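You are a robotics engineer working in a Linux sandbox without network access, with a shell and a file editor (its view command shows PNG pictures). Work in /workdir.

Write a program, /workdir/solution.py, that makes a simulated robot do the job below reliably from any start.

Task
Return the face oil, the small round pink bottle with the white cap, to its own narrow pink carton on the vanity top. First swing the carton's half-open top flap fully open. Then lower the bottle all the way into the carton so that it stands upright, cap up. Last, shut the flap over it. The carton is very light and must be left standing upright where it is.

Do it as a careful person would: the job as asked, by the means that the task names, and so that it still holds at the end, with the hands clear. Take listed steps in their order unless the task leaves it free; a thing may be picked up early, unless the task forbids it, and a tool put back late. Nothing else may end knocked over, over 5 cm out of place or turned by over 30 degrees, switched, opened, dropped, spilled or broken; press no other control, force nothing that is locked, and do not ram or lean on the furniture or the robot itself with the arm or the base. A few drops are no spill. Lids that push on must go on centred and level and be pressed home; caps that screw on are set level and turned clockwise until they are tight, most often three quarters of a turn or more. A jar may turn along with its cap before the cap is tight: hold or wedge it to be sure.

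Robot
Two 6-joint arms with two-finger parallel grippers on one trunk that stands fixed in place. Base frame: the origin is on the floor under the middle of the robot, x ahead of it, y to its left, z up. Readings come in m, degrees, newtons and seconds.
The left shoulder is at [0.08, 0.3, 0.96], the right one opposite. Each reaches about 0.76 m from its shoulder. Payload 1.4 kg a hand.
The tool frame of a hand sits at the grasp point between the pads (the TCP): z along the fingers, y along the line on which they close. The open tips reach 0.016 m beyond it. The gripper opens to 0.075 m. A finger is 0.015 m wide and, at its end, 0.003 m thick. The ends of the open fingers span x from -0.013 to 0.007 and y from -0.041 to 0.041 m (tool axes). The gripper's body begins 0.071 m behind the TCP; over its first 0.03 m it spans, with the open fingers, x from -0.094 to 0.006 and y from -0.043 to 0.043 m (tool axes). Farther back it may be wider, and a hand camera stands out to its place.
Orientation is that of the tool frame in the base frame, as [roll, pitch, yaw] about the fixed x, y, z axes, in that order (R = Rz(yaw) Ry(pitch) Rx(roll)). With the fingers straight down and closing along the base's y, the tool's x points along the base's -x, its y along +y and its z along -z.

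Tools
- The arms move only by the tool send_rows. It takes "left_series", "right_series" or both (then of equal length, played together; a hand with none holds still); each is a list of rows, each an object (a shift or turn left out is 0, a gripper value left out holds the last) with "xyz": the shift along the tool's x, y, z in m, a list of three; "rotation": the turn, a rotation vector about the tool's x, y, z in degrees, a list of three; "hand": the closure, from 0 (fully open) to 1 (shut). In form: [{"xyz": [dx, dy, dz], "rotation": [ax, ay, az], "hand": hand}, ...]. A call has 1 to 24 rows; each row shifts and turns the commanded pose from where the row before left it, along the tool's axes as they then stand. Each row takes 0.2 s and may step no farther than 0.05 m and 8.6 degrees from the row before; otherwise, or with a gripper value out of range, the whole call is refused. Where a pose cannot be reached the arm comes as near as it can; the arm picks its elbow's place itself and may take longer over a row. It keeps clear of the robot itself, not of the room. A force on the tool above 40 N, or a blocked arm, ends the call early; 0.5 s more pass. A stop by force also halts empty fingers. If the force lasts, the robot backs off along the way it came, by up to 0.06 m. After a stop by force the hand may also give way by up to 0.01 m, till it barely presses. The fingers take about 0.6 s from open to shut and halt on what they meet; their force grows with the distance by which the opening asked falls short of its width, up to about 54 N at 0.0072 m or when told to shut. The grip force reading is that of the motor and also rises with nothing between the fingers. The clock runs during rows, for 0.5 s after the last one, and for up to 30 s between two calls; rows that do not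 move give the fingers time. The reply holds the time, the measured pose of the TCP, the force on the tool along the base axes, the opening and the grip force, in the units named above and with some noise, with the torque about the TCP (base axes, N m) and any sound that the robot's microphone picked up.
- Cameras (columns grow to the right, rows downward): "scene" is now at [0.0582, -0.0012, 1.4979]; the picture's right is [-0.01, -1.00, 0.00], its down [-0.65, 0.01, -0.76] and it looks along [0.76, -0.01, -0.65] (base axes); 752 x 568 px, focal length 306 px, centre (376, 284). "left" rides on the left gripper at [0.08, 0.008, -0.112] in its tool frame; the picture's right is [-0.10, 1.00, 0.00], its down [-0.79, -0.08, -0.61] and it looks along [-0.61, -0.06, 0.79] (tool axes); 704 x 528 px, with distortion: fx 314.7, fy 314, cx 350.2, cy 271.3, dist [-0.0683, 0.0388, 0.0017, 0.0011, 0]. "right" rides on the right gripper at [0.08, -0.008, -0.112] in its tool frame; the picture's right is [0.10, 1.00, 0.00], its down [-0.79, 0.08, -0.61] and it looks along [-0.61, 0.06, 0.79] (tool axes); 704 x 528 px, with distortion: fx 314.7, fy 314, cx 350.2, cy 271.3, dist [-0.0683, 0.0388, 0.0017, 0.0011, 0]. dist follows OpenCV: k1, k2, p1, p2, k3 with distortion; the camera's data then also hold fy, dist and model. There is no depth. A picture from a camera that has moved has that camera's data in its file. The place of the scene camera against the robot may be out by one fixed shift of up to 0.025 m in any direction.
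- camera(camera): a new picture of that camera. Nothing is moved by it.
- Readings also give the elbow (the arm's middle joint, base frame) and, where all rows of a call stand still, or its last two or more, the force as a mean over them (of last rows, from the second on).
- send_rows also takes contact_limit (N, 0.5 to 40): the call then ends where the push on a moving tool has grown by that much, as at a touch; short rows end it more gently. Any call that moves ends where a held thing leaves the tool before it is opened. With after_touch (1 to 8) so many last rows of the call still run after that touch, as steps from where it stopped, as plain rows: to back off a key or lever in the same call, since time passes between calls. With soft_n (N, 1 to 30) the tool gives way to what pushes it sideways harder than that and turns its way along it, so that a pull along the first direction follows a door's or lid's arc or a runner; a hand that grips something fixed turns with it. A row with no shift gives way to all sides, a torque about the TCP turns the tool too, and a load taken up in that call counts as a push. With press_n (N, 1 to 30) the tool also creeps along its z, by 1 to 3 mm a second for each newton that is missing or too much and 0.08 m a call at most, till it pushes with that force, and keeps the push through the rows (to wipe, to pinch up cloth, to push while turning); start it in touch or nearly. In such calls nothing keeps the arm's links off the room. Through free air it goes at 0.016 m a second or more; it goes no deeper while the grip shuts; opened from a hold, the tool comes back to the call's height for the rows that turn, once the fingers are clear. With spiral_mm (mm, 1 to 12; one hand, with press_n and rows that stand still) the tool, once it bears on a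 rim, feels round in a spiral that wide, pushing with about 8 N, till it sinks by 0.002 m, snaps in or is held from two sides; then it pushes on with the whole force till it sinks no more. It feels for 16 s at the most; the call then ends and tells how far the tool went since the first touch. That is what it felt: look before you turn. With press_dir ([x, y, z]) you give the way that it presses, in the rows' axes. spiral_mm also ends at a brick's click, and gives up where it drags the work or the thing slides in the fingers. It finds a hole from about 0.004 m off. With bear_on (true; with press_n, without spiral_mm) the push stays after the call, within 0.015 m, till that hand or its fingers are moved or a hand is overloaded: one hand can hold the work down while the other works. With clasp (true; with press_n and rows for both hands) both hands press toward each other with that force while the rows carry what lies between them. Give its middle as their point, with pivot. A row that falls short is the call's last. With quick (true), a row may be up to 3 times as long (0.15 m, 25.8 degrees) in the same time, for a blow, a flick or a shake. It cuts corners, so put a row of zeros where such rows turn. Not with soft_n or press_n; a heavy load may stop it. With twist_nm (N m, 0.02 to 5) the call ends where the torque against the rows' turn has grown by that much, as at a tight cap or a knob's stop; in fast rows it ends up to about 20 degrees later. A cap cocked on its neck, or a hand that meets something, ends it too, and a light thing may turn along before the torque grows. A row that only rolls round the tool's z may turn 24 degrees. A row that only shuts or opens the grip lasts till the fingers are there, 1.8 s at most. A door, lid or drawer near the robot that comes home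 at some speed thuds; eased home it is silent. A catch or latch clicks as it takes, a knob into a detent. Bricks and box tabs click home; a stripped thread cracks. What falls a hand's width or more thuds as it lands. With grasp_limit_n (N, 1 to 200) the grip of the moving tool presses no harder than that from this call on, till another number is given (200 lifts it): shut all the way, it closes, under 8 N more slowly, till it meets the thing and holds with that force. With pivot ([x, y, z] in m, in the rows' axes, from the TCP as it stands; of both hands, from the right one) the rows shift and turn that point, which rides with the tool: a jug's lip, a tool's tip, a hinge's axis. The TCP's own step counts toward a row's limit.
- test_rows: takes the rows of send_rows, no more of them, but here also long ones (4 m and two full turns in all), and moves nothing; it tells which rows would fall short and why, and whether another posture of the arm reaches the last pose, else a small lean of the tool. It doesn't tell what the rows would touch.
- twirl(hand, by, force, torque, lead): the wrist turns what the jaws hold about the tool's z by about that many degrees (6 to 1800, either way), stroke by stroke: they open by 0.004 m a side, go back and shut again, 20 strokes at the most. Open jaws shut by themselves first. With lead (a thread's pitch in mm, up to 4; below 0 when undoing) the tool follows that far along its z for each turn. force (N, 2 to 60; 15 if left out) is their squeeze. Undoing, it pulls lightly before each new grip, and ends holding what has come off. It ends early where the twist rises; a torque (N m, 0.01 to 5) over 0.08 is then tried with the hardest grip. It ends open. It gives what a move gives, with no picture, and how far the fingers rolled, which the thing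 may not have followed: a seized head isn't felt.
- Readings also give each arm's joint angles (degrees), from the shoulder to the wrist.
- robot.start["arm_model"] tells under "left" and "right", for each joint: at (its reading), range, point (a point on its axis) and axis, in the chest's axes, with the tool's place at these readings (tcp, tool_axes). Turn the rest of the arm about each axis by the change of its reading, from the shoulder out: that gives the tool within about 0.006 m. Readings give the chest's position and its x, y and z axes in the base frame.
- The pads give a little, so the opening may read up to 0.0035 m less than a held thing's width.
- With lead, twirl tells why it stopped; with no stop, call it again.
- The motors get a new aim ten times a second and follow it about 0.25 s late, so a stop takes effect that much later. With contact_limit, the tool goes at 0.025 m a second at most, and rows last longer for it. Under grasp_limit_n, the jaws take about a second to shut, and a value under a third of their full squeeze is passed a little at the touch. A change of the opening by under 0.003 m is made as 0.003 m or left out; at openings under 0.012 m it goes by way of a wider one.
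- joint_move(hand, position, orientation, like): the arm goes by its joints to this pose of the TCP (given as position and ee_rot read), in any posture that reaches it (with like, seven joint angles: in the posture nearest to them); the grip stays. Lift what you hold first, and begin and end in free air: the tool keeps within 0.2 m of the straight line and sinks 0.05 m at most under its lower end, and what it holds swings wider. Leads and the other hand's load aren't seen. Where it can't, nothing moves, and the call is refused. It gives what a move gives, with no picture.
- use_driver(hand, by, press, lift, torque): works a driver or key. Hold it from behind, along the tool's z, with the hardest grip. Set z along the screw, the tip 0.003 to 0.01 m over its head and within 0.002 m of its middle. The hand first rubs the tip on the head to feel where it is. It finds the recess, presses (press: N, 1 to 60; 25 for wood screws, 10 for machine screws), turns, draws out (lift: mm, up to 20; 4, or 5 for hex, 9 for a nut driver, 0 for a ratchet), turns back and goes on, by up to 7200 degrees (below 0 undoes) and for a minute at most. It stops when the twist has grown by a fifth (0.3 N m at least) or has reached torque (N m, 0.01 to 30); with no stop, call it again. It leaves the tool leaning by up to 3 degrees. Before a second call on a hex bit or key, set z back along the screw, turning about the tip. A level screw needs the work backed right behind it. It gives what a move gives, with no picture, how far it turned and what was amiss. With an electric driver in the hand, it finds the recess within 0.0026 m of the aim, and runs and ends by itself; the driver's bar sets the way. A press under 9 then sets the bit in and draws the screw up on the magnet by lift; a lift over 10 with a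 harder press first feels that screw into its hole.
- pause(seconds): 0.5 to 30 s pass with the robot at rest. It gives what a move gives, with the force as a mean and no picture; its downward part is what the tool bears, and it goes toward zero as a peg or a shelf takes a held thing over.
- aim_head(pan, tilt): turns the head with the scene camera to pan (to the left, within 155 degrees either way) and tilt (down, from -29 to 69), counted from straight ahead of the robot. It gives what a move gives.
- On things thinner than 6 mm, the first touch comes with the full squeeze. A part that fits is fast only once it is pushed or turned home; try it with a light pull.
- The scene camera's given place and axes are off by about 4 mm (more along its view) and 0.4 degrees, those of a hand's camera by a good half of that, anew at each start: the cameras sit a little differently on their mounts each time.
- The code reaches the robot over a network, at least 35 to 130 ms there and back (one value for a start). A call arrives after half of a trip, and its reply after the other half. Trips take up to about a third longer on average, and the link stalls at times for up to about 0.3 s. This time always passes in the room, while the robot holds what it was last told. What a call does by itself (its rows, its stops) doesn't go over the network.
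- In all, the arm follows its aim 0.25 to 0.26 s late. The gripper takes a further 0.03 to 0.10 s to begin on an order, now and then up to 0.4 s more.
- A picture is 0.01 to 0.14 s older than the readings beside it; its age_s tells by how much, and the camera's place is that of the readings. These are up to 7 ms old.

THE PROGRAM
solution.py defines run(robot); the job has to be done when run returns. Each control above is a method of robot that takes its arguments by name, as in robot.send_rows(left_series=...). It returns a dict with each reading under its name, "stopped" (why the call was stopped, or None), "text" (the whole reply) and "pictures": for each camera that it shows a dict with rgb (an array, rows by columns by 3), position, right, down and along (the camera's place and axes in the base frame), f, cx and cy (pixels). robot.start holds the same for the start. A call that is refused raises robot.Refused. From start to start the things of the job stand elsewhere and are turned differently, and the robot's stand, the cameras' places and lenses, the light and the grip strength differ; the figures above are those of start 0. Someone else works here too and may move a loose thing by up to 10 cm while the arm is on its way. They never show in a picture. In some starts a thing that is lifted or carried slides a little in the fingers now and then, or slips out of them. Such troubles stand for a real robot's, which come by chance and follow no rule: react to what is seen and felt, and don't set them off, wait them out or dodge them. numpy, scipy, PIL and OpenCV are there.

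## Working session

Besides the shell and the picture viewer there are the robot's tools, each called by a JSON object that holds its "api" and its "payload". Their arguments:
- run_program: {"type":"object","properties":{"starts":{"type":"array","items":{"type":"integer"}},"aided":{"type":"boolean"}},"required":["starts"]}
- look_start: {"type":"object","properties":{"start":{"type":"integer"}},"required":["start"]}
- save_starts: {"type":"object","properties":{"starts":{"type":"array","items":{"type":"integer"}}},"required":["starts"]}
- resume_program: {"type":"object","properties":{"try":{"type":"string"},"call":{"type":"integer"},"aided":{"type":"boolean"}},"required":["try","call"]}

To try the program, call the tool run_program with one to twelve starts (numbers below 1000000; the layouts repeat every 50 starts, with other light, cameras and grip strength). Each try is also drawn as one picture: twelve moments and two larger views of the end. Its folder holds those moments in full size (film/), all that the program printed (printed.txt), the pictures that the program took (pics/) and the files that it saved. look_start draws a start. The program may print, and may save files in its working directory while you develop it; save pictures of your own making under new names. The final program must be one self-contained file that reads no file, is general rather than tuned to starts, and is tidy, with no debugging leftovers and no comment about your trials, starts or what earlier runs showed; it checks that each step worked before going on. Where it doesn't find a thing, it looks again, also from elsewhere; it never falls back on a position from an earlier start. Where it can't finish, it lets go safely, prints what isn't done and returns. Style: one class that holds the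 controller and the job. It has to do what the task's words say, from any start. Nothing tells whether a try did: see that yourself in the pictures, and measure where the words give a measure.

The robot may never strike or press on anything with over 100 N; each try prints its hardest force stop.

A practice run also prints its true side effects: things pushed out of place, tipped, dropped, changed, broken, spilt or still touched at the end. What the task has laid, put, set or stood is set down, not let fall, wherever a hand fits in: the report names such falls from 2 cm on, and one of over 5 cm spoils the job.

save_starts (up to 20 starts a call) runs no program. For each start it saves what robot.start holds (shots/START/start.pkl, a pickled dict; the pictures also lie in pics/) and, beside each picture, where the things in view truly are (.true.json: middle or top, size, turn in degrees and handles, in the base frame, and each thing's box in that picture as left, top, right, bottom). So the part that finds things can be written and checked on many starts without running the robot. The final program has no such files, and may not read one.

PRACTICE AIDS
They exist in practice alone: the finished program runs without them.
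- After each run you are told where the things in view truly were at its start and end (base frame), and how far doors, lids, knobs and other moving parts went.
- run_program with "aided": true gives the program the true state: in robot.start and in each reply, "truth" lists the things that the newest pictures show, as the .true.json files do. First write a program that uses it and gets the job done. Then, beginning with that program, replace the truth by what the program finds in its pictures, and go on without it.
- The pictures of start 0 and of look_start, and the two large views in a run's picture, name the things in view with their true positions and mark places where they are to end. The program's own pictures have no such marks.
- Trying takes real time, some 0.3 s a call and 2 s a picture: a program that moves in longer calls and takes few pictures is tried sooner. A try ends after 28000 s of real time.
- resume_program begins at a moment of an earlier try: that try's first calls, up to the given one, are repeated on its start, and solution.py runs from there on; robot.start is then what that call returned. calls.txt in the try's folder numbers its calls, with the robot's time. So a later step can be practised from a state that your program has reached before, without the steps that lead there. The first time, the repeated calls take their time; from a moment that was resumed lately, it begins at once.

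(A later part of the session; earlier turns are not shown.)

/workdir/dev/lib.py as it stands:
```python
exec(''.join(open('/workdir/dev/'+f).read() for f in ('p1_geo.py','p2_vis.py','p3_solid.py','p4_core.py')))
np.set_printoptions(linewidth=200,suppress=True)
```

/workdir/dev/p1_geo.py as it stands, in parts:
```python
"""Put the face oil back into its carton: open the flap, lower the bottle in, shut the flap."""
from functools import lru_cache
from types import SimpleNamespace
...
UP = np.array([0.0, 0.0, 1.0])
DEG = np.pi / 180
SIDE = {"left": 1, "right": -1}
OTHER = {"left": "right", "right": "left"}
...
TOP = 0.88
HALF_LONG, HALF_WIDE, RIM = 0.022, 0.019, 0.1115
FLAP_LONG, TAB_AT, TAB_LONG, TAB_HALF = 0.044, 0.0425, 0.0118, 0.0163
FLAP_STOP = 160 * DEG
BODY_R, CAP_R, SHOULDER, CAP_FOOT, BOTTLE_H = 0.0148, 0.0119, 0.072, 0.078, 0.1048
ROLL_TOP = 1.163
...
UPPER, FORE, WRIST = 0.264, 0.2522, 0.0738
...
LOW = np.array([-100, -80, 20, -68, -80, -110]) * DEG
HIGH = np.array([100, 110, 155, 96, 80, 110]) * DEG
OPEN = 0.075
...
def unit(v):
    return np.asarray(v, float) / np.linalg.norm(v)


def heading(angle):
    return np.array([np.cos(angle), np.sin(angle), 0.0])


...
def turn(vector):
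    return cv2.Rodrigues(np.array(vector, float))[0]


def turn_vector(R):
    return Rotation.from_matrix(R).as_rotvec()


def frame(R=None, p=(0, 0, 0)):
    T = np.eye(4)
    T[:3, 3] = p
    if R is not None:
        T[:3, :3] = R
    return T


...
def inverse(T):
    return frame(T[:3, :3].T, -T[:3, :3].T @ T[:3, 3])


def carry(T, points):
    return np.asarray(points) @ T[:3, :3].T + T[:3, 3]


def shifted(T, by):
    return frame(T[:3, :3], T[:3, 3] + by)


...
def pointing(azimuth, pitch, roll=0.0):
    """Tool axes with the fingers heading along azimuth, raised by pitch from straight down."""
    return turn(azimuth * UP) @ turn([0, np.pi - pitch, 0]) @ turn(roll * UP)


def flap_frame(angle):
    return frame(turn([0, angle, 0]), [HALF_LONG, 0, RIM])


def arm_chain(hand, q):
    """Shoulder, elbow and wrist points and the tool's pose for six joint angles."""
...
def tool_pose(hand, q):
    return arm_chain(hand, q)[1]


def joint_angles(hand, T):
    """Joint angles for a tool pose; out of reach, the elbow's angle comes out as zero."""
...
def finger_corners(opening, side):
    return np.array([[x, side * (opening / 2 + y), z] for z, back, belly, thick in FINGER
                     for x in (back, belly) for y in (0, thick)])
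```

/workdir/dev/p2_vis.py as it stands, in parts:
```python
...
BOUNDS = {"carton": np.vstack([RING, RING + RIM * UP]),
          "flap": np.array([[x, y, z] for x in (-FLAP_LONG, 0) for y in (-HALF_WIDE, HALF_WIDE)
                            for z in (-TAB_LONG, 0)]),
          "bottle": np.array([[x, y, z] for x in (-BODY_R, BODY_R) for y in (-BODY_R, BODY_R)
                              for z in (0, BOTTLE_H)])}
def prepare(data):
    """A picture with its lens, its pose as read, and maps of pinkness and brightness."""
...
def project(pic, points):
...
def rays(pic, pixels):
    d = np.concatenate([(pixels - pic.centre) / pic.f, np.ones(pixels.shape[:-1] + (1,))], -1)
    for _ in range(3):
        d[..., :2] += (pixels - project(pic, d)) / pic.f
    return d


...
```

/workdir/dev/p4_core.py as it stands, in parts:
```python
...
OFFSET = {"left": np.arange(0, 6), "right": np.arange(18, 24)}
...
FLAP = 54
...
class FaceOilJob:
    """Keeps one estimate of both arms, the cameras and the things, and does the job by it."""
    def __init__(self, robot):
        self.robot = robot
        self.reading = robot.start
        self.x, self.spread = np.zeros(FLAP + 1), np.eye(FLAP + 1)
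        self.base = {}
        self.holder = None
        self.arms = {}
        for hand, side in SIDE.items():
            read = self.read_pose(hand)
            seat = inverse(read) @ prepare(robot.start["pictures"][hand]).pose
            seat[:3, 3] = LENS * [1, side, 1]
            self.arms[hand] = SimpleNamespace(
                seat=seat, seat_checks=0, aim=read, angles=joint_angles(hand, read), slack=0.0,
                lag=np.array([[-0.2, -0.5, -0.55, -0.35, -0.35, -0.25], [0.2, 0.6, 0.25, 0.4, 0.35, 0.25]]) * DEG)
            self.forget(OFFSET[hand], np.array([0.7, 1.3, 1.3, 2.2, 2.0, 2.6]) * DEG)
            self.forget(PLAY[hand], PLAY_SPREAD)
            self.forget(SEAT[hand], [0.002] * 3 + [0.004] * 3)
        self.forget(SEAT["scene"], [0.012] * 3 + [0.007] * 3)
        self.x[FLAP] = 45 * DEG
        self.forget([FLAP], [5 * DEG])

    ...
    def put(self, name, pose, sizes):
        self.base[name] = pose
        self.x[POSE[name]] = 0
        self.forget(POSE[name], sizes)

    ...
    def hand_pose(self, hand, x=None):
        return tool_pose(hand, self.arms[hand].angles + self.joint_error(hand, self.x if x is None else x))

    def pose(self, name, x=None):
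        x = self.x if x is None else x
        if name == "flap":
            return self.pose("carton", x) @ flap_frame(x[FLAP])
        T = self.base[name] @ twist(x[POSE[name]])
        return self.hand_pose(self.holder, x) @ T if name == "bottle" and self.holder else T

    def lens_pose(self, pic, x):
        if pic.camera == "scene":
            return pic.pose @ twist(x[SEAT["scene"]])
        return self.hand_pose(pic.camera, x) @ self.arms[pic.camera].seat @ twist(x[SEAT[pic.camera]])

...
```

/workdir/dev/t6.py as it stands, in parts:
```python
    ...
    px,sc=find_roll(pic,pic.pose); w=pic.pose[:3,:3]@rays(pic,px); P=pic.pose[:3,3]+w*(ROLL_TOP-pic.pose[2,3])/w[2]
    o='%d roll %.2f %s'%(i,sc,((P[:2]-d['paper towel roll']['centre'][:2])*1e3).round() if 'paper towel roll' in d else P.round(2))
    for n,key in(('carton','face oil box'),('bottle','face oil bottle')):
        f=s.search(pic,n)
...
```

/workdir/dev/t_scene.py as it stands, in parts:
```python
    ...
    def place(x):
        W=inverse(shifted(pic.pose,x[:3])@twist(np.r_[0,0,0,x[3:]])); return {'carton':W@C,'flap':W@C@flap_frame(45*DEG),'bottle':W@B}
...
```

```bash
cd /workdir/dev; cat > p3_solid.py <<'EOF'
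# ---------------------------------------------------------------- clearances

def block(xs, ys, zs):
    return np.array([[x, y, z] for x in xs for y in ys for z in zs], float)


def drum(radius, low, high, middle=(0, 0), sides=10):
    ring = [radius / np.cos(np.pi / sides) * heading(2 * np.pi * k / sides) for k in range(sides)]
    return np.array([p + [*middle, z] for p in ring for z in (low, high)])


def solid(pieces, spacing):
    """Convex pieces as their face planes, with points spread along their edges."""
    planes, points = [], []
    for corners in pieces:
        hull = ConvexHull(corners)
        normals = hull.equations[:, :3]
        planes.append(np.unique(hull.equations.round(6), axis=0))
        points.append(corners[hull.vertices])
        edges = {tuple(sorted(np.delete(face, k))) for i, face in enumerate(hull.simplices) for k in range(3)
                 if normals[i] @ normals[hull.neighbors[i, k]] < 0.98}
        for a, b in (corners[list(edge)] for edge in edges):
            points.append(np.linspace(a, b, int(np.linalg.norm(b - a) / spacing) + 2)[1:-1])
    points = np.vstack(points)
    middle = (points.min(0) + points.max(0)) / 2
    return SimpleNamespace(pieces=pieces, planes=np.vstack(planes), points=points, middle=middle,
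                           radius=np.linalg.norm(points - middle, axis=1).max(),
                           firsts=np.cumsum([0] + [len(p) for p in planes[:-1]]))


def distance(body, T, points):
    """How far the points, carried by T, stay outside the body at the least."""
    planes = body.planes @ T
    beyond = planes[:, :3] @ points.T + planes[:, 3:]
    return min(piece.max(0).min() for piece in np.split(beyond, body.firsts[1:]))


def gap(one, at_one, two, at_two):
    T = inverse(at_one) @ at_two
    apart = np.linalg.norm(carry(T, two.middle) - one.middle) - one.radius - two.radius
    return apart if apart > 0.03 else min(distance(one, T, two.points), distance(two, inverse(T), one.points))


def room_between(bodies, scene):
    """The least gap between (solid, pose) bodies and a scene of (solid, pose, margin)."""
    return min((gap(*body, other, at) - margin for body in bodies for other, at, margin in scene), default=1.0)


def penalty(*rooms):
    """Grows as any of these spare distances runs out."""
    return np.inf if min(rooms) < 0 else float(np.exp(-np.array(rooms) / 0.006).sum())


@lru_cache(None)
def gripper(opening):
    both = [finger_corners(opening, side) for side in (-1, 1)]
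    return solid([corners[a:b] for corners in both for a, b in ((0, 16), (12, 20), (16, 24))] + [
        block((-0.094, 0.007), (-0.046, 0.046), (-0.097, -0.059)), drum(0.033, -0.2, -0.095, (-0.0435, 0), 8),
        block((-0.01, 0.075), (-0.018, 0.018), (-0.135, -0.11)),
        block((0.068, 0.102), (-0.023, 0.023), (-0.137, -0.1))], 0.015)


def arm_bodies(hand, T, opening):
    q = joint_angles(hand, T)
    points, pan = arm_chain(hand, q)[0], turn(q[0] * UP)
    return [(gripper(round(opening, 3)), T), (CUFF, frame(pan @ turn([0, sum(q[1:4]), 0]), points[2])),
            (FOREARM, frame(pan @ turn([0, sum(q[1:3]), 0]), points[1]))]


CUFF = solid([block((-0.08, 0.04), (-0.04, 0.04), (-0.03, WRIST + 0.03))], 0.04)
FOREARM = solid([block((-0.06, 0.04), (-0.04, 0.04), (-0.04, FORE))], 0.06)
CARTON = solid([BOUNDS["carton"]], 0.008)
WALLS = solid([block(xs, ys, (RIM - 0.02, RIM)) for side in (-1, 1) for xs, ys in (
    (side * np.array([HALF_LONG - 0.001, HALF_LONG]), (-HALF_WIDE, HALF_WIDE)),
    ((-HALF_LONG, HALF_LONG), side * np.array([HALF_WIDE - 0.001, HALF_WIDE])))], 0.002)
BOTTLE = solid([drum(BODY_R, 0, SHOULDER), drum(CAP_R, SHOULDER, BOTTLE_H)], 0.015)
LID = solid([block((-FLAP_LONG, 0), (-HALF_WIDE, HALF_WIDE), (-0.0005, 0.0005)),
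             block((-TAB_AT - 0.0005, -TAB_AT + 0.0005), (-TAB_HALF, TAB_HALF), (-TAB_LONG, 0))], 0.003)
LID_POINTS = np.vstack([LID.points, block(np.arange(-0.041, -0.01, 0.003), np.arange(-0.015, 0.016, 0.003), [0])])
WEDGE = solid([np.vstack([finger_corners(0, side)[:16] for side in (-1, 1)])], 1)
TIP = np.array([0.0015, 0, 0.0162])
# The vanity and what stands on it, seen from the foot of the paper roll: the top, the basin's rim, the tap,
# the roll, three tall bottles, the cosmetics rack, and the make-up mirror's foot and head.
VANITY = solid([block((-0.27, 0.3), (-0.4, 1.0), (-0.3, 0)), block((-0.22, 0.24), (0.42, 0.88), (0, 0.008)),
                block((0.05, 0.25), (0.55, 0.78), (0, 0.12)), drum(0.056, 0, 0.29),
                drum(0.033, 0, 0.14, (0.053, 0.086), 6), drum(0.033, 0, 0.205, (0.108, 0.14), 6),
                drum(0.055, 0, 0.275, (0.193, 0.219), 6), block((0.07, 0.26), (-0.05, 0.13), (0, 0.15)),
                drum(0.085, 0, 0.06, (-0.097, -0.158), 8),
                carry(frame(turn(34 * DEG * UP) @ turn([53 * DEG, 0, 0]), [-0.097, -0.158, 0.293]),
                      drum(0.14, -0.025, 0.025))], 0.1)


def flap_contact(R, anchor, angle, sign):
    """Where shut fingertips with axes R (carton frame) touch the flap at the anchor, to open it (sign 1) or shut it.

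    Gives the tool's pose, and by how much more the touch moves if the hand strays along the flap."""
    F = flap_frame(angle)
    axes = F[:3, :3].T @ R
    start = frame(axes, [*anchor, -sign * 0.06] - axes @ TIP)
    planes = WEDGE.planes @ inverse(start)
    strays = 0.004 * np.array([[0, 0, 0], [1, 0, 0], [-1, 0, 0], [0, 1, 0], [0, -1, 0]])
    rate = sign * planes[:, 2] + 1e-9
    travel = (planes[:, :3] @ LID_POINTS.T + planes[:, 3:] + (strays @ planes[:, :3].T)[..., None]) / rate[:, None]
    enter, leave = travel[:, rate > 0].max(1), travel[:, rate < 0].min(1)
    met = np.where(enter < leave, enter, 1)
    first = met.min(1)
    lever = -LID_POINTS[np.argmin(met[0]), 0]
    stray = np.abs(first - first[0]).max() if first[0] < 1 and lever > 0.018 else 1.0
    return F @ shifted(start, sign * min(first[0], 0.07) * UP), stray


EOF
cat > p5_plan.py <<'EOF'
    # ------------------------------------------------------------ planning

    def scene(self, *names):
        """The vanity and the named things or arms as (solid, pose, margin)."""
        lens = self.lens_pose(self.roll.pic, self.x)
        way = lens[:3, :3] @ rays(self.roll.pic, self.roll.pixel)
        spot = lens[:3, 3] + way * (ROLL_TOP - lens[2, 3]) / way[2]
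        scene = [(VANITY, frame(None, [*spot[:2], TOP]), 0.004)]
        for name in names:
            if name in SIDE:
                scene += [(*body, 0.003) for body in arm_bodies(name, self.hand_pose(name), self.reading[name + "_opening"])]
            elif name == "carton":
                scene += [(CARTON, self.pose(name), 0.003), (LID, self.pose("flap"), 0.003)]
            elif name in self.base:
                scene.append((BOTTLE, self.pose(name), 0.005))
        return scene

    def joint_room(self, hand, T):
        """How far the joints stay from their limits, as a length."""
        q = joint_angles(hand, T) - self.x[OFFSET[hand]]
        return 0.04 * np.minimum(q - LOW, HIGH - q).min()

    def room(self, hand, T, opening, scene):
        spare = self.joint_room(hand, T)
        return spare if spare < 0 else min(spare, room_between(arm_bodies(hand, T, opening), scene))

    def bearings(self, hand, place, width, step):
        """Headings of the fingers around the one in which the arm points at the place."""
        own = np.arctan2(place[1] - 0.3 * SIDE[hand], place[0] - 0.06)
        return [own + off * DEG for off in sorted(range(-width, width + 1, step), key=abs)]

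    def way_in(self, hand, T, opening, scene, slopes):
        """The roomiest of the straight ways that lead to T from behind and above, as a vector back from T."""
        back = -unit(T[:3, 2] * [1, 1, 0])
        ways = [np.cos(slope * DEG) * back + np.sin(slope * DEG) * UP for slope in slopes]
        rooms = [min(self.room(hand, shifted(T, far * way), opening, scene) + 0.004 - 0.1 * far
                     for far in (0.01, 0.022, 0.04)) for way in ways]
        return ways[np.argmax(rooms)], max(rooms)

    def swings(self, hand, carton, angles):
        """Ways for the shut fingertips to push the flap through these angles, or as many as they can."""
        sign, scene, found = np.sign(angles[-1] - angles[0]), self.scene("bottle"), []
        for azimuth, pitch, roll in product(self.bearings(hand, carton[:3, 3], 60, 12), (50, 62, 74, 86), (0, -40, 40, -80, 80)):
            R = pointing(azimuth, pitch * DEG, roll * DEG)
            if self.joint_room(hand, frame(R, carry(carton, [0, 0, RIM + 0.015]) - R @ TIP)) < 0:
                continue
            axes = carton[:3, :3].T @ R
            across = float(np.clip(-0.014 * unit(axes[:2, 2])[1], -0.011, 0.011))
            for anchor in ((-0.027, across), (-0.034, across)):
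                swing = SimpleNamespace(hand=hand, axes=axes, anchor=anchor, poses=[], costs=[])
                least = np.ones(3)
                for angle in angles:
                    T, stray = flap_contact(axes, anchor, angle, sign)
                    F = flap_frame(angle)
                    T = shifted(T, -sign * 0.004 * F[:3, 2])
                    if stray > 0.008 or gap(gripper(0), T, LID, F) < 0:
                        break
                    least = np.minimum(least, [2 * (0.008 - stray), 2 * (gap(gripper(0), T, CARTON, np.eye(4)) - 0.002),
                                               self.room(hand, carton @ T, 0, scene)])
                    if least.min() < 0:
                        break
                    swing.poses.append(carton @ T)
                    swing.costs.append(penalty(*least) + abs(roll) / 300)
                if len(swing.poses) > 1:
                    found.append(swing)
        return found

    def holds(self, hand, carton, angles):
        """Ways to hold the carton by its walls, each with how many of the flap's angles it leaves free."""
        scene, found = self.scene("bottle"), []
        for face, pitch, inside in product(range(4), (56, 62, 68, 74, 80), (0.016, 0.026)):
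            half, width = (HALF_LONG, 2 * HALF_WIDE) if face % 2 == 0 else (HALF_WIDE, 2 * HALF_LONG)
            axes = pointing(face * np.pi / 2, pitch * DEG)
            T = frame(axes, (inside - half) * heading(face * np.pi / 2) - axes @ TIP)
            T[2, 3] += max(0.014 - carry(T, gripper(OPEN).points)[:, 2].min(), 0.03)
            if self.joint_room(hand, carton @ T) < 0:
                continue
            hold = SimpleNamespace(hand=hand, at=T, width=width, costs=[], bodies=arm_bodies(hand, carton @ T, width))
            things = [(CARTON, carton, 0.003), (LID, carton @ flap_frame(angles[0]), 0.003)]
            least = self.room(hand, carton @ T, OPEN, scene + things)
            if least < 0:
                continue
            hold.way, on_way = self.way_in(hand, carton @ T, OPEN, scene + things, (15, 40, 70))
            free = 1.0
            for angle in angles:
                free = min(free, 2 * (gap(gripper(width), T, LID, flap_frame(angle)) - 0.002))
                if min(free, on_way) < 0:
                    break
                hold.costs.append(penalty(least, on_way, free) + 0.2 * (inside < 0.02))
            if len(hold.costs) > 1:
                found.append(hold)
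        return found

    def plan_opening(self, carton):
        """The hold and the swing, one for each hand, that take the flap farthest with the most room."""
        angles = np.linspace(self.x[FLAP], FLAP_STOP, max(2, int((FLAP_STOP - self.x[FLAP]) / (17 * DEG)) + 1))
        pairs = []
        for hand in SIDE:
            holds = self.holds(OTHER[hand], carton, angles)
            for hold, swing in product(holds, self.swings(hand, carton, angles) if holds else []):
                count = min(len(hold.costs), len(swing.costs))
                pairs.append((hold.costs[count - 1] + swing.costs[count - 1] - 10 * count, hold, swing))
        best = None
        for hope, hold, swing in sorted(pairs, key=lambda pair: pair[0])[:2500]:
            if best and hope >= best.cost:
                break
            others, least, count = [(*body, 0.004) for body in hold.bodies], 1.0, 0
            for T in swing.poses[:len(hold.costs)]:
                room = room_between([(gripper(0), T)], others)
                if room < 0:
                    break
                least, count = min(least, room), count + 1
            cost = hold.costs[count - 1] + swing.costs[count - 1] + 2 * penalty(least) - 10 * count
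            if count < 2 or best and cost >= best.cost:
                continue
            scene = self.scene("bottle") + others + [(CARTON, carton, 0), (LID, carton @ flap_frame(angles[0]), 0)]
            way, on_way = self.way_in(swing.hand, swing.poses[0], 0, scene, (0, 20, 45))
            cost += penalty(2 * on_way)
            if cost < (best.cost if best else np.inf):
                best = SimpleNamespace(cost=cost, hold=hold, swing=swing, way=way, reach=angles[count - 1], count=count, least=least)
        return best

EOF
sed -i 's/^from functools import lru_cache/from functools import lru_cache\nfrom itertools import product/' p1_geo.py
sed -i "s/'p4_core.py')/'p4_core.py','p5_plan.py')/" lib.py
cat > off.py <<'EOF'
import os; os.environ['OMP_NUM_THREADS']='1'; os.environ['OPENBLAS_NUM_THREADS']='1'
from lib import *
import pickle,json,time
class R: pass
def layout(i):
    r=R(); r.start=pickle.load(open(f'/workdir/shots/{i}/start.pkl','rb')); s=FaceOilJob(r)
    d={x['name']:x for x in json.load(open(f'/workdir/shots/{i}/pics/000_scene.true.json'))['things']}
    pic=prepare(r.start['pictures']['scene']); pic.camera='scene'
    c=d.get('paper towel roll',{'centre':[.635,-.15]})['centre']
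    s.roll=SimpleNamespace(pic=pic,pixel=project(pic,carry(inverse(pic.pose),[c[0],c[1],ROLL_TOP])))
    s.put('carton',frame(turn((d['oil box']['yaw']+90)*DEG*UP),[*d['oil box']['top'][:2],TOP]),[1e-3]*6)
    s.put('bottle',frame(None,[*d['face oil bottle']['centre'][:2],TOP]),[1e-3]*6)
    for h,sg in SIDE.items(): s.arms[h].angles=joint_angles(h,frame(pointing(-10*sg*DEG,30*DEG),[0.28,0.27*sg,1.08]))
    return s
def ang(R): 
    return '(%4.0f %2.0f %3.0f)'%(np.arctan2(R[1,2],R[0,2])/DEG,np.arccos(-R[2,2])/DEG,np.arctan2(R[2,1],-R[2,0])/DEG)
EOF
cat > t7.py <<'EOF'
from off import *
import sys
from multiprocessing import Pool
def one(i):
    s=layout(i); t=time.time(); C=s.pose('carton'); p=s.plan_opening(C)
    o='%2d %s h%4.0f '%(i,C[:2,3].round(2),np.arctan2(C[1,0],C[0,0])/DEG)
    if p is None: return o+'NONE'
    return o+'reach %3.0f cost %.2f hold %s%s %.2f push %s%s %.2f gap %.0f  %.1fs'%(p.reach/DEG,p.cost+10*p.count,p.hold.hand[0],ang(p.hold.at),p.hold.costs[p.count-1],p.swing.hand[0],ang(p.swing.axes),p.swing.costs[p.count-1],p.least*1e3,time.time()-t)
with Pool(2) as P:
    for o in P.imap(one,range(50)): print(o)
EOF
python3 t7.py
```

```text
 0 [ 0.52 -0.04] h   5 reach 160 cost 1.62 hold l( -90 68   0) 0.81 push r(  49 86  40) 0.71 gap 24  2.3s
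 1 [ 0.54 -0.07] h 180 reach 102 cost 2.20 hold r( 180 68   0) 0.73 push l(  95 74 -80) 0.78 gap 7  0.6s
 2 [0.53 0.04] h  34 reach 160 cost 1.52 hold r(   0 74   0) 0.47 push l( -99 86  40) 0.65 gap 10  2.2s
 3 [ 0.51 -0.02] h-137 reach 102 cost 1.89 hold r( 180 68   0) 0.73 push l(  66 62 -40) 0.94 gap 15  0.7s
 4 [ 0.52 -0.04] h-174 reach 160 cost 2.00 hold l(  90 68   0) 0.80 push r(-121 86  40) 1.04 gap 23  0.6s
 5 [ 0.58 -0.01] h -68 reach 160 cost 1.90 hold l(   0 74   0) 0.85 push r( 109 86 -40) 0.83 gap 15  0.5s
 6 [ 0.57 -0.08] h  49 reach 160 cost 1.35 hold r(   0 74   0) 0.47 push l(-110 86  40) 0.66 gap 15  1.7s
 7 [ 0.48 -0.02] h -85 reach 160 cost 1.40 hold l(   0 74   0) 0.50 push r( 107 86 -40) 0.64 gap 14  1.6s
 8 [ 0.6  -0.01] h-124 reach 102 cost 2.51 hold r( 180 74   0) 1.54 push l(  58 86  40) 0.70 gap 13  0.8s
 9 [0.63 0.15] h  85 reach  64 cost 5.03 hold l( -90 68   0) 1.91 push r( -23 86  80) 1.44 gap 3  0.2s
10 [0.62 0.11] h-119 reach 102 cost 1.85 hold r( 180 68   0) 0.73 push l(  64 62 -40) 0.88 gap 15  0.7s
11 [0.61 0.06] h  35 reach 160 cost 1.52 hold r(   0 74   0) 0.47 push l(-107 86  40) 0.80 gap 14  1.7s
12 [ 0.49 -0.04] h 175 reach 102 cost 2.44 hold r( 180 68   0) 0.73 push l(  98 74 -80) 0.81 gap 5  0.6s
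13 [0.58 0.02] h 139 reach 102 cost 2.65 hold l( 180 68   0) 1.28 push r( -60 74  40) 1.12 gap 14  0.5s
14 [0.52 0.09] h  14 reach 160 cost 2.09 hold r(   0 68   0) 0.80 push l( -74 74 -80) 0.85 gap 10  2.1s
15 [ 0.64 -0.03] h  23 reach 160 cost 1.58 hold r(   0 74   0) 0.47 push l(-101 86  40) 0.76 gap 11  1.1s
16 [0.59 0.14] h  24 reach 160 cost 2.53 hold r(   0 74   0) 0.96 push l( -89 86  40) 0.81 gap 6  1.8s
17 [ 0.48 -0.12] h-165 reach 102 cost 2.02 hold r( 180 68   0) 0.73 push l(  84 74 -80) 0.82 gap 9  0.5s
18 [0.6  0.18] h  20 reach 160 cost 2.61 hold l( -90 68   0) 1.34 push r(  46 86 -80) 1.18 gap 24  1.4s
19 [0.54 0.06] h 140 NONE
20 [ 0.64 -0.03] h  83 NONE
21 [ 0.58 -0.  ] h -56 reach 160 cost 1.65 hold l(   0 74   0) 0.47 push r(  97 86 -40) 0.74 gap 10  1.6s
22 [ 0.56 -0.05] h 152 reach 160 cost 3.29 hold r( -90 68   0) 0.80 push l( 125 74 -80) 2.33 gap 27  0.6s
23 [0.51 0.06] h-127 reach 102 cost 1.82 hold r( 180 68   0) 0.73 push l(  63 62 -40) 0.85 gap 14  0.6s
24 [0.6 0.1] h -65 reach 141 cost 2.84 hold r(  90 68   0) 0.80 push l(  -3 74 -80) 1.82 gap 14  1.4s
25 [ 0.53 -0.1 ] h 172 reach 102 cost 2.73 hold r( 180 68   0) 0.73 push l( 100 74 -80) 1.00 gap 5  0.5s
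26 [0.53 0.08] h-112 reach 102 cost 1.78 hold r( 180 68   0) 0.73 push l(  39 74   0) 0.85 gap 16  1.0s
27 [ 0.62 -0.11] h 134 reach  64 cost 5.22 hold l( 180 62   0) 2.42 push r(-115 86  80) 1.92 gap 6  0.2s
28 [ 0.6  -0.01] h 156 NONE
29 [ 0.62 -0.02] h -83 reach 160 cost 1.78 hold l(   0 80   0) 0.66 push r(  98 86 -40) 0.60 gap 9  1.2s
30 [ 0.51 -0.11] h 144 reach 102 cost 2.30 hold l( 180 68   0) 0.93 push r( -85 86  80) 0.87 gap 9  0.7s
31 [ 0.53 -0.12] h  40 reach 160 cost 1.57 hold r(   0 74   0) 0.55 push l(-106 86  40) 0.76 gap 14  1.5s
32 [ 0.49 -0.04] h-175 reach 102 cost 2.32 hold r( 180 68   0) 0.61 push l(  89 74 -80) 1.12 gap 9  0.6s
33 [0.62 0.04] h 144 reach 102 cost 2.65 hold l( 180 68   0) 1.28 push r( -76 74  40) 1.05 gap 12  0.3s
34 [ 0.5  -0.04] h-105 reach 160 cost 4.26 hold l(   0 80   0) 1.97 push r( 111 86 -40) 0.69 gap 2  1.4s
35 [ 0.54 -0.01] h -90 NONE
36 [ 0.58 -0.08] h -32 reach  83 cost 3.06 hold l(   0 68   0) 0.47 push r(  79 86   0) 1.62 gap 5  2.3s
37 [0.6  0.02] h -54 reach 160 cost 2.30 hold r(  90 68   0) 0.80 push l(   2 74 -80) 1.05 gap 10  0.9s
38 [0.5  0.05] h-162 reach 102 cost 2.39 hold r( 180 68   0) 0.78 push l(  84 74 -80) 1.13 gap 9  0.6s
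39 [0.53 0.08] h -46 reach 160 cost 2.19 hold r(  90 68   0) 0.80 push l( -27 74 -80) 1.26 gap 20  1.6s
40 [ 0.59 -0.11] h 119 NONE
41 [0.51 0.02] h -32 reach 160 cost 1.68 hold l(   0 74   0) 0.47 push r(  92 86 -40) 0.60 gap 8  2.1s
42 [ 0.5  -0.04] h  35 reach 160 cost 1.97 hold r(   0 68   0) 0.61 push l( -73 74 -80) 0.90 gap 9  2.0s
43 [ 0.61 -0.02] h -57 reach 160 cost 2.82 hold l(   0 68   0) 0.47 push r(  60 86  80) 1.36 gap 5  0.6s
44 [ 0.57 -0.08] h 180 reach 102 cost 3.27 hold r( 180 74   0) 1.33 push l( 108 74 -80) 1.28 gap 8  0.5s
45 [ 0.56 -0.01] h 138 reach 102 cost 2.16 hold l( 180 68   0) 0.76 push r( -84 86   0) 0.78 gap 7  0.6s
46 [ 0.64 -0.1 ] h  94 NONE
47 [0.58 0.09] h 147 NONE
48 [0.59 0.15] h -53 reach 160 cost 2.78 hold l(   0 68   0) 1.02 push r(  93 86   0) 1.20 gap 8  0.5s
49 [ 0.51 -0.03] h -23 reach 160 cost 1.72 hold r(  90 68   0) 0.80 push l( -50 86 -40) 0.82 gap 23  2.2s
```

```bash
cd /workdir/dev; sed -i 's/self.bearings(hand, carton\[:3, 3\], 60, 12), (50, 62, 74, 86)/self.bearings(hand, carton[:3, 3], 72, 12), (58, 71, 84, 97)/' p5_plan.py
cat > t8.py <<'EOF'
from off import *
from multiprocessing import Pool
D=(-60,-40,-20,-10,0,10,20,40,60)
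def one(i):
    s=layout(i); C=s.pose('carton'); B=s.pose('bottle')
    o='%2d %s h%4.0f '%(i,C[:2,3].round(2),np.arctan2(C[1,0],C[0,0])/DEG)
    def f(d):
        p=s.plan_opening(C@frame(turn(d*DEG*UP)))
        return '    -   ' if p is None else '%3.0f%s%.1f '%(p.reach/DEG,p.hold.hand[0],p.cost+10*p.count)
    z=f(0)
    if z.startswith('160') and float(z[4:])<3: return None
    o+=''.join(f(d) for d in D); s.x[FLAP]=100*DEG; o+='| '+''.join(f(d) for d in D[2:7])
    del s.base['bottle']; o+='| nobottle '+f(0); s.x[FLAP]=45*DEG; o+=f(0)
    return o
print(D)
with Pool(2) as P:
    for o in P.imap(one,range(50)):
        if o: print(o,flush=True)
EOF
time python3 t8.py
```

```text
(-60, -40, -20, -10, 0, 10, 20, 40, 60)
 1 [ 0.54 -0.07] h 180 102l2.0 102l2.4 160r2.2 102r2.9 102r2.3 102r2.2 102r2.0 102r1.9 102r1.7 | 160r1.5 120r3.8 160l1.3 160l1.4 160l1.4 | nobottle 160l1.1 102r2.3 
 3 [ 0.51 -0.02] h-137 102r4.1 102r2.7 102r2.3 102r2.0 102r1.9 102r1.8 102r1.8 122r4.0 160l2.5 | 160l1.6 160l1.8 160l2.0 160l1.9 160l2.3 | nobottle 160l2.0 102r1.9 
 8 [ 0.6  -0.01] h-124 102r4.5 102r2.6 102r2.0 102r1.9 102r2.5     -    83r4.6 122r4.7 160r2.7 | 120r2.7 160l3.6 160l3.2     -       -   | nobottle 160l3.2 102r2.5 
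 9 [0.63 0.15] h  85 102l2.8 102l3.4 160r2.6  83l3.5  64l4.6     -   102l3.3 102l3.2 102l2.5 | 160r1.5     -       -       -   120l3.5 | nobottle     -    64l3.5 
10 [0.62 0.11] h-119     -       -   102r2.0 102r1.9 102r1.9 102r2.6     -   160l2.2 160l1.7 | 160l3.5 160l3.8 120r2.2 120r2.4     -   | nobottle 120r2.2 102r1.9 
12 [ 0.49 -0.04] h 175 102l2.0 102l2.0 160r3.1 102r2.9 102r2.4 102r2.1 102r2.0 102r1.8 102r1.8 | 160r2.2 120r3.6 160l1.2 160l1.2 160l1.3 | nobottle 160l1.2 102r2.4 
13 [0.58 0.02] h 139 122l4.4 102l2.2 102l2.4 102l2.5 102l2.6 102l2.7 102l3.1 102r2.8 160l3.5 | 120l2.7 120l2.7 120l3.1 120l2.9 120l3.4 | nobottle 160r1.3 102l2.4 
17 [ 0.48 -0.12] h-165 102l2.0 160r2.1 102r2.2 102r2.1 102r2.1 102r2.1 102r1.9 102r1.9 160l1.8 | 160l1.2 120r3.0 120r2.9 120r2.5 160l2.1 | nobottle 160l1.2 102r2.0 
19 [0.54 0.06] h 140 160r1.7  64l4.1     -       -       -       -   160r3.1 160r1.9 102r2.1 | 160r1.9 160r1.4 160r1.3 160r1.2 160r1.2 | nobottle 160r1.3 102l2.0 
20 [ 0.64 -0.03] h  83 160r1.6 160r1.4 160r1.4 160r2.0     -       -   102l3.0 102l2.2 102l2.4 | 160r0.7 160r1.3     -       -   120l2.9 | nobottle     -       -   
22 [ 0.56 -0.05] h 152 122l5.2     -   102l1.9 102l2.0 102l2.0 160r2.2 160r2.2 102r2.2 102r2.0 | 160r1.3 160r1.3 160r1.2 160r1.2 160r1.5 | nobottle 160r1.2 160r3.1 
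23 [0.51 0.06] h-127 160l3.3     -   102r2.3 102r1.9 102r1.8 102r1.8 102r3.5 160l1.9     -   | 120r2.4 120r2.1 120r2.1 120r2.0 120r3.2 | nobottle 160l2.1 102r1.8 
24 [0.6 0.1] h -65 102r1.9 102r1.9 122r4.2 160r4.2 160r3.1 160r3.1 160r3.0 160r2.1 160l2.4 | 120r3.5 160r3.7 160r2.4 160r2.2 160r1.4 | nobottle 160l1.0 160l2.0 
25 [ 0.53 -0.1 ] h 172     -   102l2.5 102l4.4 102r5.0 102r3.4 102r2.7 102r2.5 102r2.8     -   |     -       -   160l2.3 120r3.0 120r3.0 | nobottle 160l2.2 102r2.5 
26 [0.53 0.08] h-112 102r2.4 102r2.2 102r1.9 102r1.8 102r1.8 122r4.1 160r3.7 160l1.7 160l1.8 | 160l1.7 160l2.1 160l2.6 140l3.1 160r2.9 | nobottle 160l2.6 102r1.8 
27 [ 0.62 -0.11] h 134     -       -   102l2.6 102l4.2  64l5.3     -       -    64r4.8 102r2.5 | 120l2.7 120l3.5     -       -       -   | nobottle 120l2.8 102l4.1 
28 [ 0.6  -0.01] h 156 102l2.3 102l2.6  83l3.0     -       -       -   102r3.7 102r2.0 102r2.1 | 160r2.1     -       -       -   120r5.8 | nobottle     -   102r5.6 
30 [ 0.51 -0.11] h 144 160r2.6     -       -    83r3.4 122r3.1 160r2.8 160r3.3 102r2.7 102r2.2 | 160r1.3 160r1.3 160r1.2 160r1.2 160r1.2 | nobottle 160r1.2 160r3.4 
32 [ 0.49 -0.04] h-175 102l2.3 102l2.0 160r2.0 160r1.9 102r2.2 102r2.4 102r2.3 102r1.9 102r1.9 | 160r1.1 160r1.2 120r2.8 120r2.7 120r2.5 | nobottle 160l1.1 160l1.9 
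33 [0.62 0.04] h 144 160r3.6 102l2.5 102l2.5 102l2.7 102l2.9 102l2.8 102l2.5     -       -   | 120l2.9 120l3.3 120l3.3 120l3.3 120l3.2 | nobottle 160r1.4 102l2.4 
34 [ 0.5  -0.04] h-105 102r1.9 102r1.8 102r1.8 102r1.7 160l4.3 160l1.6 160l1.4 160l1.4 160l1.7 | 160l2.4 160l2.1 160l2.3 160l0.6 160l0.6 | nobottle 160l2.2 160l4.2 
35 [ 0.54 -0.01] h -90 102r2.3 102r1.8 102r2.6     -       -       -       -   160r2.2 160r1.8 |     -       -       -       -       -   | nobottle 160l0.6 160l1.5 
36 [ 0.58 -0.08] h -32  83r5.2 102r3.7 160r4.1 160l3.8 122l3.9  83l3.8     -   160r3.0 160r1.9 | 160r2.8 160l1.5 160l2.1 120l2.5 160r2.2 | nobottle 160l2.1 122l3.9 
38 [0.5  0.05] h-162     -   160r2.1 160r1.9 160r1.9 102r2.3 102r2.0 102r1.9 102r1.9 102r1.7 | 160r1.1 160r1.2 120r2.7 120r2.3 120r2.2 | nobottle 160l1.3 160l2.8 
40 [ 0.59 -0.11] h 119  83l3.0     -       -       -       -   102l3.3 102l3.9     -   102r3.7 |     -       -   160r2.8 160r2.5 120l2.6 | nobottle 160r2.8 102l2.3 
44 [ 0.57 -0.08] h 180 102l2.0 102l2.1 102l3.1 102r3.8 102r3.1 102r2.6 102r2.3 102r2.0 102r1.9 | 120l3.2     -   120r3.5 120r3.0 120r2.9 | nobottle 160l2.0 160l3.9 
45 [ 0.56 -0.01] h 138  83l2.8 102l1.6     -       -   102l2.2 102l2.6 102r3.2 160l4.3 102r2.1 | 160r2.4 160r1.8 160r1.5 160r1.3 160r1.8 | nobottle 160r1.3 102l2.2 
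46 [ 0.64 -0.1 ] h  94 160r1.5  83l3.0     -       -       -       -   102l2.7 102l3.4     -   |     -       -       -       -   120l2.3 | nobottle     -       -   
47 [0.58 0.09] h 147     -   102l1.9 102l2.2 102l2.8     -       -       -       -       -   | 120l2.6 120l2.8     -       -       -   | nobottle 160r1.3 102l2.8 
real	3m35.240s
user	7m5.153s
sys	0m0.987s
```

```bash
cd /workdir/dev; cat > t9.py <<'EOF'
from lib import *
import pickle,glob
for f in sorted(glob.glob('../runs/011_start*/log.pkl')):
    L=pickle.load(open(f,'rb')); A=[];b=[]
    for h,tag,t,qs,q,ja,F,st in L[:36]:
        T=tool_pose(h,q); J=np.zeros((6,6))
        for j in range(6):
            U=tool_pose(h,q+1e-6*np.eye(6)[j]); J[:3,j]=(U[:3,3]-T[:3,3])/1e-6; J[3:,j]=turn_vector(U[:3,:3]@T[:3,:3].T)/1e-6
        M=np.linalg.inv(J.T)[:3]; A.append(np.hstack([M*(qs[-1]-q),np.eye(3)])); b.append(F)
    A=np.vstack(A);b=np.concatenate(b); k,*_=np.linalg.lstsq(A,b,rcond=None); print(k.round(1),(A@k-b).std(),b.std())
EOF
python3 t9.py
python3 - <<'EOF'
s=open('p3_solid.py').read()
s=s[:s.index('def flap_contact')]+'''def first_touch(points, axes, spot, sign):
    """Slides shut fingertips with these axes along sign * z through the spot (x, y) till they meet the points.

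    Gives the tool's pose, the point that is met, and how much the way changes if the hand strays aside."""
    start = frame(axes, [*spot, points[0, 2] - sign * 0.06] - axes @ TIP)
    planes = WEDGE.planes @ inverse(start)
    strays = 0.004 * np.array([[0, 0, 0], [1, 0, 0], [-1, 0, 0], [0, 1, 0], [0, -1, 0]])
    rate = sign * planes[:, 2] + 1e-9
    travel = (planes[:, :3] @ points.T + planes[:, 3:] + (strays @ planes[:, :3].T)[..., None]) / rate[:, None]
    enter, leave = travel[:, rate > 0].max(1), travel[:, rate < 0].min(1)
    met = np.where(enter < leave, enter, 1)
    first = met.min(1)
    stray = np.abs(first - first[0]).max() if first[0] < 1 else 1.0
    return shifted(start, sign * min(first[0], 0.08) * UP), points[np.argmin(met[0])], stray


'''
s=s.replace("WEDGE = solid","RIM_POINTS = WALLS.points[WALLS.points[:, 2] > RIM - 1e-4]\nWEDGE = solid")
open('p3_solid.py','w').write(s)
s=open('p5_plan.py').read()
s=s.replace('''                    T, stray = flap_contact(axes, anchor, angle, sign)
                    F = flap_frame(angle)
                    T = shifted(T, -sign * 0.004 * F[:3, 2])
                    if stray > 0.008 or gap(gripper(0), T, LID, F) < 0:''','''                    F = flap_frame(angle)
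                    T, point, stray = first_touch(LID_POINTS, F[:3, :3].T @ axes, anchor, sign)
                    T = F @ shifted(T, -sign * 0.004 * UP)
                    if stray > 0.008 or point[0] > -0.018 or gap(gripper(0), T, LID, F) < 0:''')
s=s.replace('''    def plan_opening(''','''    def presses(self, hand, carton, angles):
        """Ways to hold the carton down with shut fingertips on its rim, far from the hinge."""
        scene, found = self.scene("bottle"), []
        for azimuth, pitch, roll in product(self.bearings(hand, carton[:3, 3], 72, 12), (62, 74, 86), (0, -40, 40)):
            axes = carton[:3, :3].T @ pointing(azimuth, pitch * DEG, roll * DEG)
            across = float(np.clip(-0.025 * unit(axes[:2, 2])[1], -0.011, 0.011))
            for along in (-0.014, -0.006):
                T, point, stray = first_touch(RIM_POINTS, axes, (along, across), -1)
                if stray > 0.006 or point[0] > 0 or self.joint_room(hand, carton @ T) < 0:
                    continue
                hold = SimpleNamespace(hand=hand, at=T, width=0, costs=[], bodies=arm_bodies(hand, carton @ T, 0))
                raised = shifted(T, 0.005 * UP)
                least = self.room(hand, carton @ T, 0, scene)
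                if least < 0:
                    continue
                things = [(CARTON, carton, 0), (LID, carton @ flap_frame(angles[0]), 0)]
                hold.way, on_way = self.way_in(hand, carton @ raised, 0, scene + things, (10, 30, 55))
                free = 1.0
                for angle in angles:
                    free = min(free, 2 * (gap(gripper(0), raised, LID, flap_frame(angle)) - 0.002))
                    if min(free, on_way) < 0:
                        break
                    hold.costs.append(penalty(least, 2 * on_way, free, 2 * (0.006 - stray)) + abs(roll) / 200)
                if len(hold.costs) > 1:
                    found.append(hold)
        return found

    def plan_opening(''')
s=s.replace("holds = self.holds(OTHER[hand], carton, angles)","holds = self.holds(OTHER[hand], carton, angles) + self.presses(OTHER[hand], carton, angles)")
open('p5_plan.py','w').write(s)
EOF
cat > t7.py <<'EOF'
from off import *
import sys
from multiprocessing import Pool
def one(i):
    s=layout(i); t=time.time(); C=s.pose('carton')
    o='%2d %s h%4.0f '%(i,C[:2,3].round(2),np.arctan2(C[1,0],C[0,0])/DEG)
    for k in range(3):
        p=s.plan_opening(C)
        if p is None: o+='NONE'; break
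        o+='| %3.0f c%.1f %s %s%s push%s '%(p.reach/DEG,p.cost+10*p.count,'grip ' if p.hold.width else 'press',p.hold.hand[0],ang(p.hold.at),ang(p.swing.axes))
        if p.reach>159*DEG: break
        s.x[FLAP]=p.reach-3*DEG
    return o+' %.0fs'%(time.time()-t)
with Pool(2) as P:
    for o in P.imap(one,range(50)): print(o)
EOF
python3 t7.py
```

```text
[-42.5 -41.2 -49.4  34.5  39.5 -89.9   0.5   0.    0.5] 2.1167319142121017 2.613971869951906
[-17.7 -69.8 -45.4  76.7  24.4 -83.1   0.2  -0.3   0. ] 1.995848554366998 2.669140281485718
[-54.5 -33.8 -30.   54.9  26.1 -61.3   0.8  -0.2   0.2] 1.6043675356555316 2.014938211090611
 0 [ 0.52 -0.04] h   5 | 160 c1.6 grip  l( -90 68   0) push(  49 84  40)  4s
 1 [ 0.54 -0.07] h 180 | 160 c2.8 press r(-106 86   0) push( 107 84 -40)  2s
 2 [0.53 0.04] h  34 | 160 c1.5 grip  r(   0 74   0) push( -99 84  40)  4s
 3 [ 0.51 -0.02] h-137 | 102 c1.9 grip  r( 180 68   0) push(  66 58 -40) | 160 c0.7 press l(  78 86   0) push(-167 58   0)  5s
 4 [ 0.52 -0.04] h-174 | 160 c2.1 grip  l(  90 68   0) push(-121 84  40)  2s
 5 [ 0.58 -0.01] h -68 | 160 c1.9 grip  l(   0 74   0) push( 109 84 -40)  3s
 6 [ 0.57 -0.08] h  49 | 160 c1.4 grip  r(   0 74   0) push(-110 84  40)  4s
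 7 [ 0.48 -0.02] h -85 | 160 c1.4 grip  l(   0 74   0) push( 107 84 -40)  3s
 8 [ 0.6  -0.01] h-124 | 160 c4.7 press l(  46 74 -40) push( 116 97 -40)  2s
 9 [0.63 0.15] h  85 | 160 c3.3 press r( -11 86   0) push( -99 97  40)  2s
10 [0.62 0.11] h-119 | 102 c1.9 grip  r( 180 68   0) push(  64 71 -40) | 160 c1.1 press l(  76 86 -40) push( 155 71 -40)  4s
11 [0.61 0.06] h  35 | 160 c1.5 grip  r(   0 74   0) push(-107 84  40)  4s
12 [ 0.49 -0.04] h 175 | 102 c2.4 grip  r( 180 68   0) push(  98 71 -80) | 160 c0.6 press l( 110 86   0) push(-121 58 -40)  4s
13 [0.58 0.02] h 139 | 102 c2.6 grip  l( 180 68   0) push( -60 71  40) | 160 c0.8 press r(-108 86   0) push( 156 71 -40)  5s
14 [0.52 0.09] h  14 | 160 c2.1 grip  r(   0 68   0) push( -74 71 -80)  4s
15 [ 0.64 -0.03] h  23 | 160 c1.6 grip  r(   0 74   0) push(-101 84  40)  2s
16 [0.59 0.14] h  24 | 160 c2.6 grip  r(   0 74   0) push( -65 71 -80)  4s
17 [ 0.48 -0.12] h-165 | 102 c2.1 grip  r( 180 68   0) push(  84 71 -80) | 160 c0.7 press l(  72 74   0) push(-136 58 -40)  4s
18 [0.6  0.18] h  20 | 160 c2.2 press r(  22 86   0) push( -68 71 -80)  3s
19 [0.54 0.06] h 140 NONE 2s
20 [ 0.64 -0.03] h  83 | 160 c3.8 press r( -22 86   0) push(-101 84  40)  2s
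21 [ 0.58 -0.  ] h -56 | 160 c1.6 grip  l(   0 74   0) push(  97 84 -40)  4s
22 [ 0.56 -0.05] h 152 | 102 c2.0 grip  l( 180 68   0) push( -89 84  80) | 160 c0.7 press r(-101 86   0) push( 161 71 -40)  4s
23 [0.51 0.06] h-127 | 102 c1.8 grip  r( 180 68   0) push(  63 58 -40) | 160 c0.8 press l(  63 86   0) push( 178 58   0)  5s
24 [0.6 0.1] h -65 | 160 c2.3 press l(  -3 86   0) push( 102 84 -40)  4s
25 [ 0.53 -0.1 ] h 172 | 102 c3.4 grip  r( 180 74   0) push( 112 71 -80) | 160 c1.0 press l( 124 62 -40) push(-137 58 -40)  3s
26 [0.53 0.08] h-112 | 160 c4.1 press l(  39 74 -40) push( 115 97 -40)  3s
27 [ 0.62 -0.11] h 134 |  64 c5.3 grip  l( 180 62   0) push(-115 97  40) |  81 c4.1 grip  l( 180 62   0) push( -91 97   0) NONE 3s
28 [ 0.6  -0.01] h 156 NONE 1s
29 [ 0.62 -0.02] h -83 | 160 c1.8 grip  l(   0 80   0) push(  98 84 -40)  3s
30 [ 0.51 -0.11] h 144 | 160 c2.9 press l( 125 86 -40) push( -97 84  40)  2s
31 [ 0.53 -0.12] h  40 | 160 c1.5 grip  r(   0 74   0) push(-106 84  40)  4s
32 [ 0.49 -0.04] h-175 | 160 c2.8 press r(-117 86  40) push(  89 71 -80)  2s
33 [0.62 0.04] h 144 | 102 c2.9 grip  l( 180 68   0) push( -76 71  40) | 160 c0.9 press r( -76 74   0) push( 179 58   0)  4s
34 [ 0.5  -0.04] h-105 | 160 c3.5 press l(  19 86   0) push(  99 84 -40)  4s
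35 [ 0.54 -0.01] h -90 | 160 c2.8 press l(  -3 74   0) push(  97 84 -40)  4s
36 [ 0.58 -0.08] h -32 | 160 c2.3 press l( -16 86   0) push(  67 84 -80)  4s
37 [0.6  0.02] h -54 | 160 c2.3 press l( -10 86   0) push(  85 97 -40)  3s
38 [0.5  0.05] h-162 | 160 c2.7 press r(-123 86  40) push(  96 71 -80)  2s
39 [0.53 0.08] h -46 | 160 c2.4 press l( -27 86   0) push(  97 84 -40)  4s
40 [ 0.59 -0.11] h 119 NONE 2s
41 [0.51 0.02] h -32 | 160 c1.7 grip  l(   0 74   0) push(  92 84 -40)  5s
42 [ 0.5  -0.04] h  35 | 160 c1.9 grip  r(   0 68   0) push( -73 71 -80)  4s
43 [ 0.61 -0.02] h -57 | 160 c2.2 press l(  -9 86   0) push(  84 84 -80)  3s
44 [ 0.57 -0.08] h 180 | 160 c3.9 press l( 108 74 -40) push(-120 84  40)  1s
45 [ 0.56 -0.01] h 138 | 102 c2.2 grip  l( 180 68   0) push( -84 97  40) | 160 c0.8 press r( -72 86   0) push(-170 58   0)  5s
46 [ 0.64 -0.1 ] h  94 NONE 3s
47 [0.58 0.09] h 147 | 102 c4.7 press r( -98 86  40) push( 131 97 -40) | 160 c0.8 press r( -98 74   0) push( 143 58  40)  4s
48 [0.59 0.15] h -53 | 160 c2.6 press l( -11 86   0) push(  69 84 -80)  4s
49 [ 0.51 -0.03] h -23 | 160 c1.7 grip  r(  90 68   0) push( -50 84 -40)  5s
```

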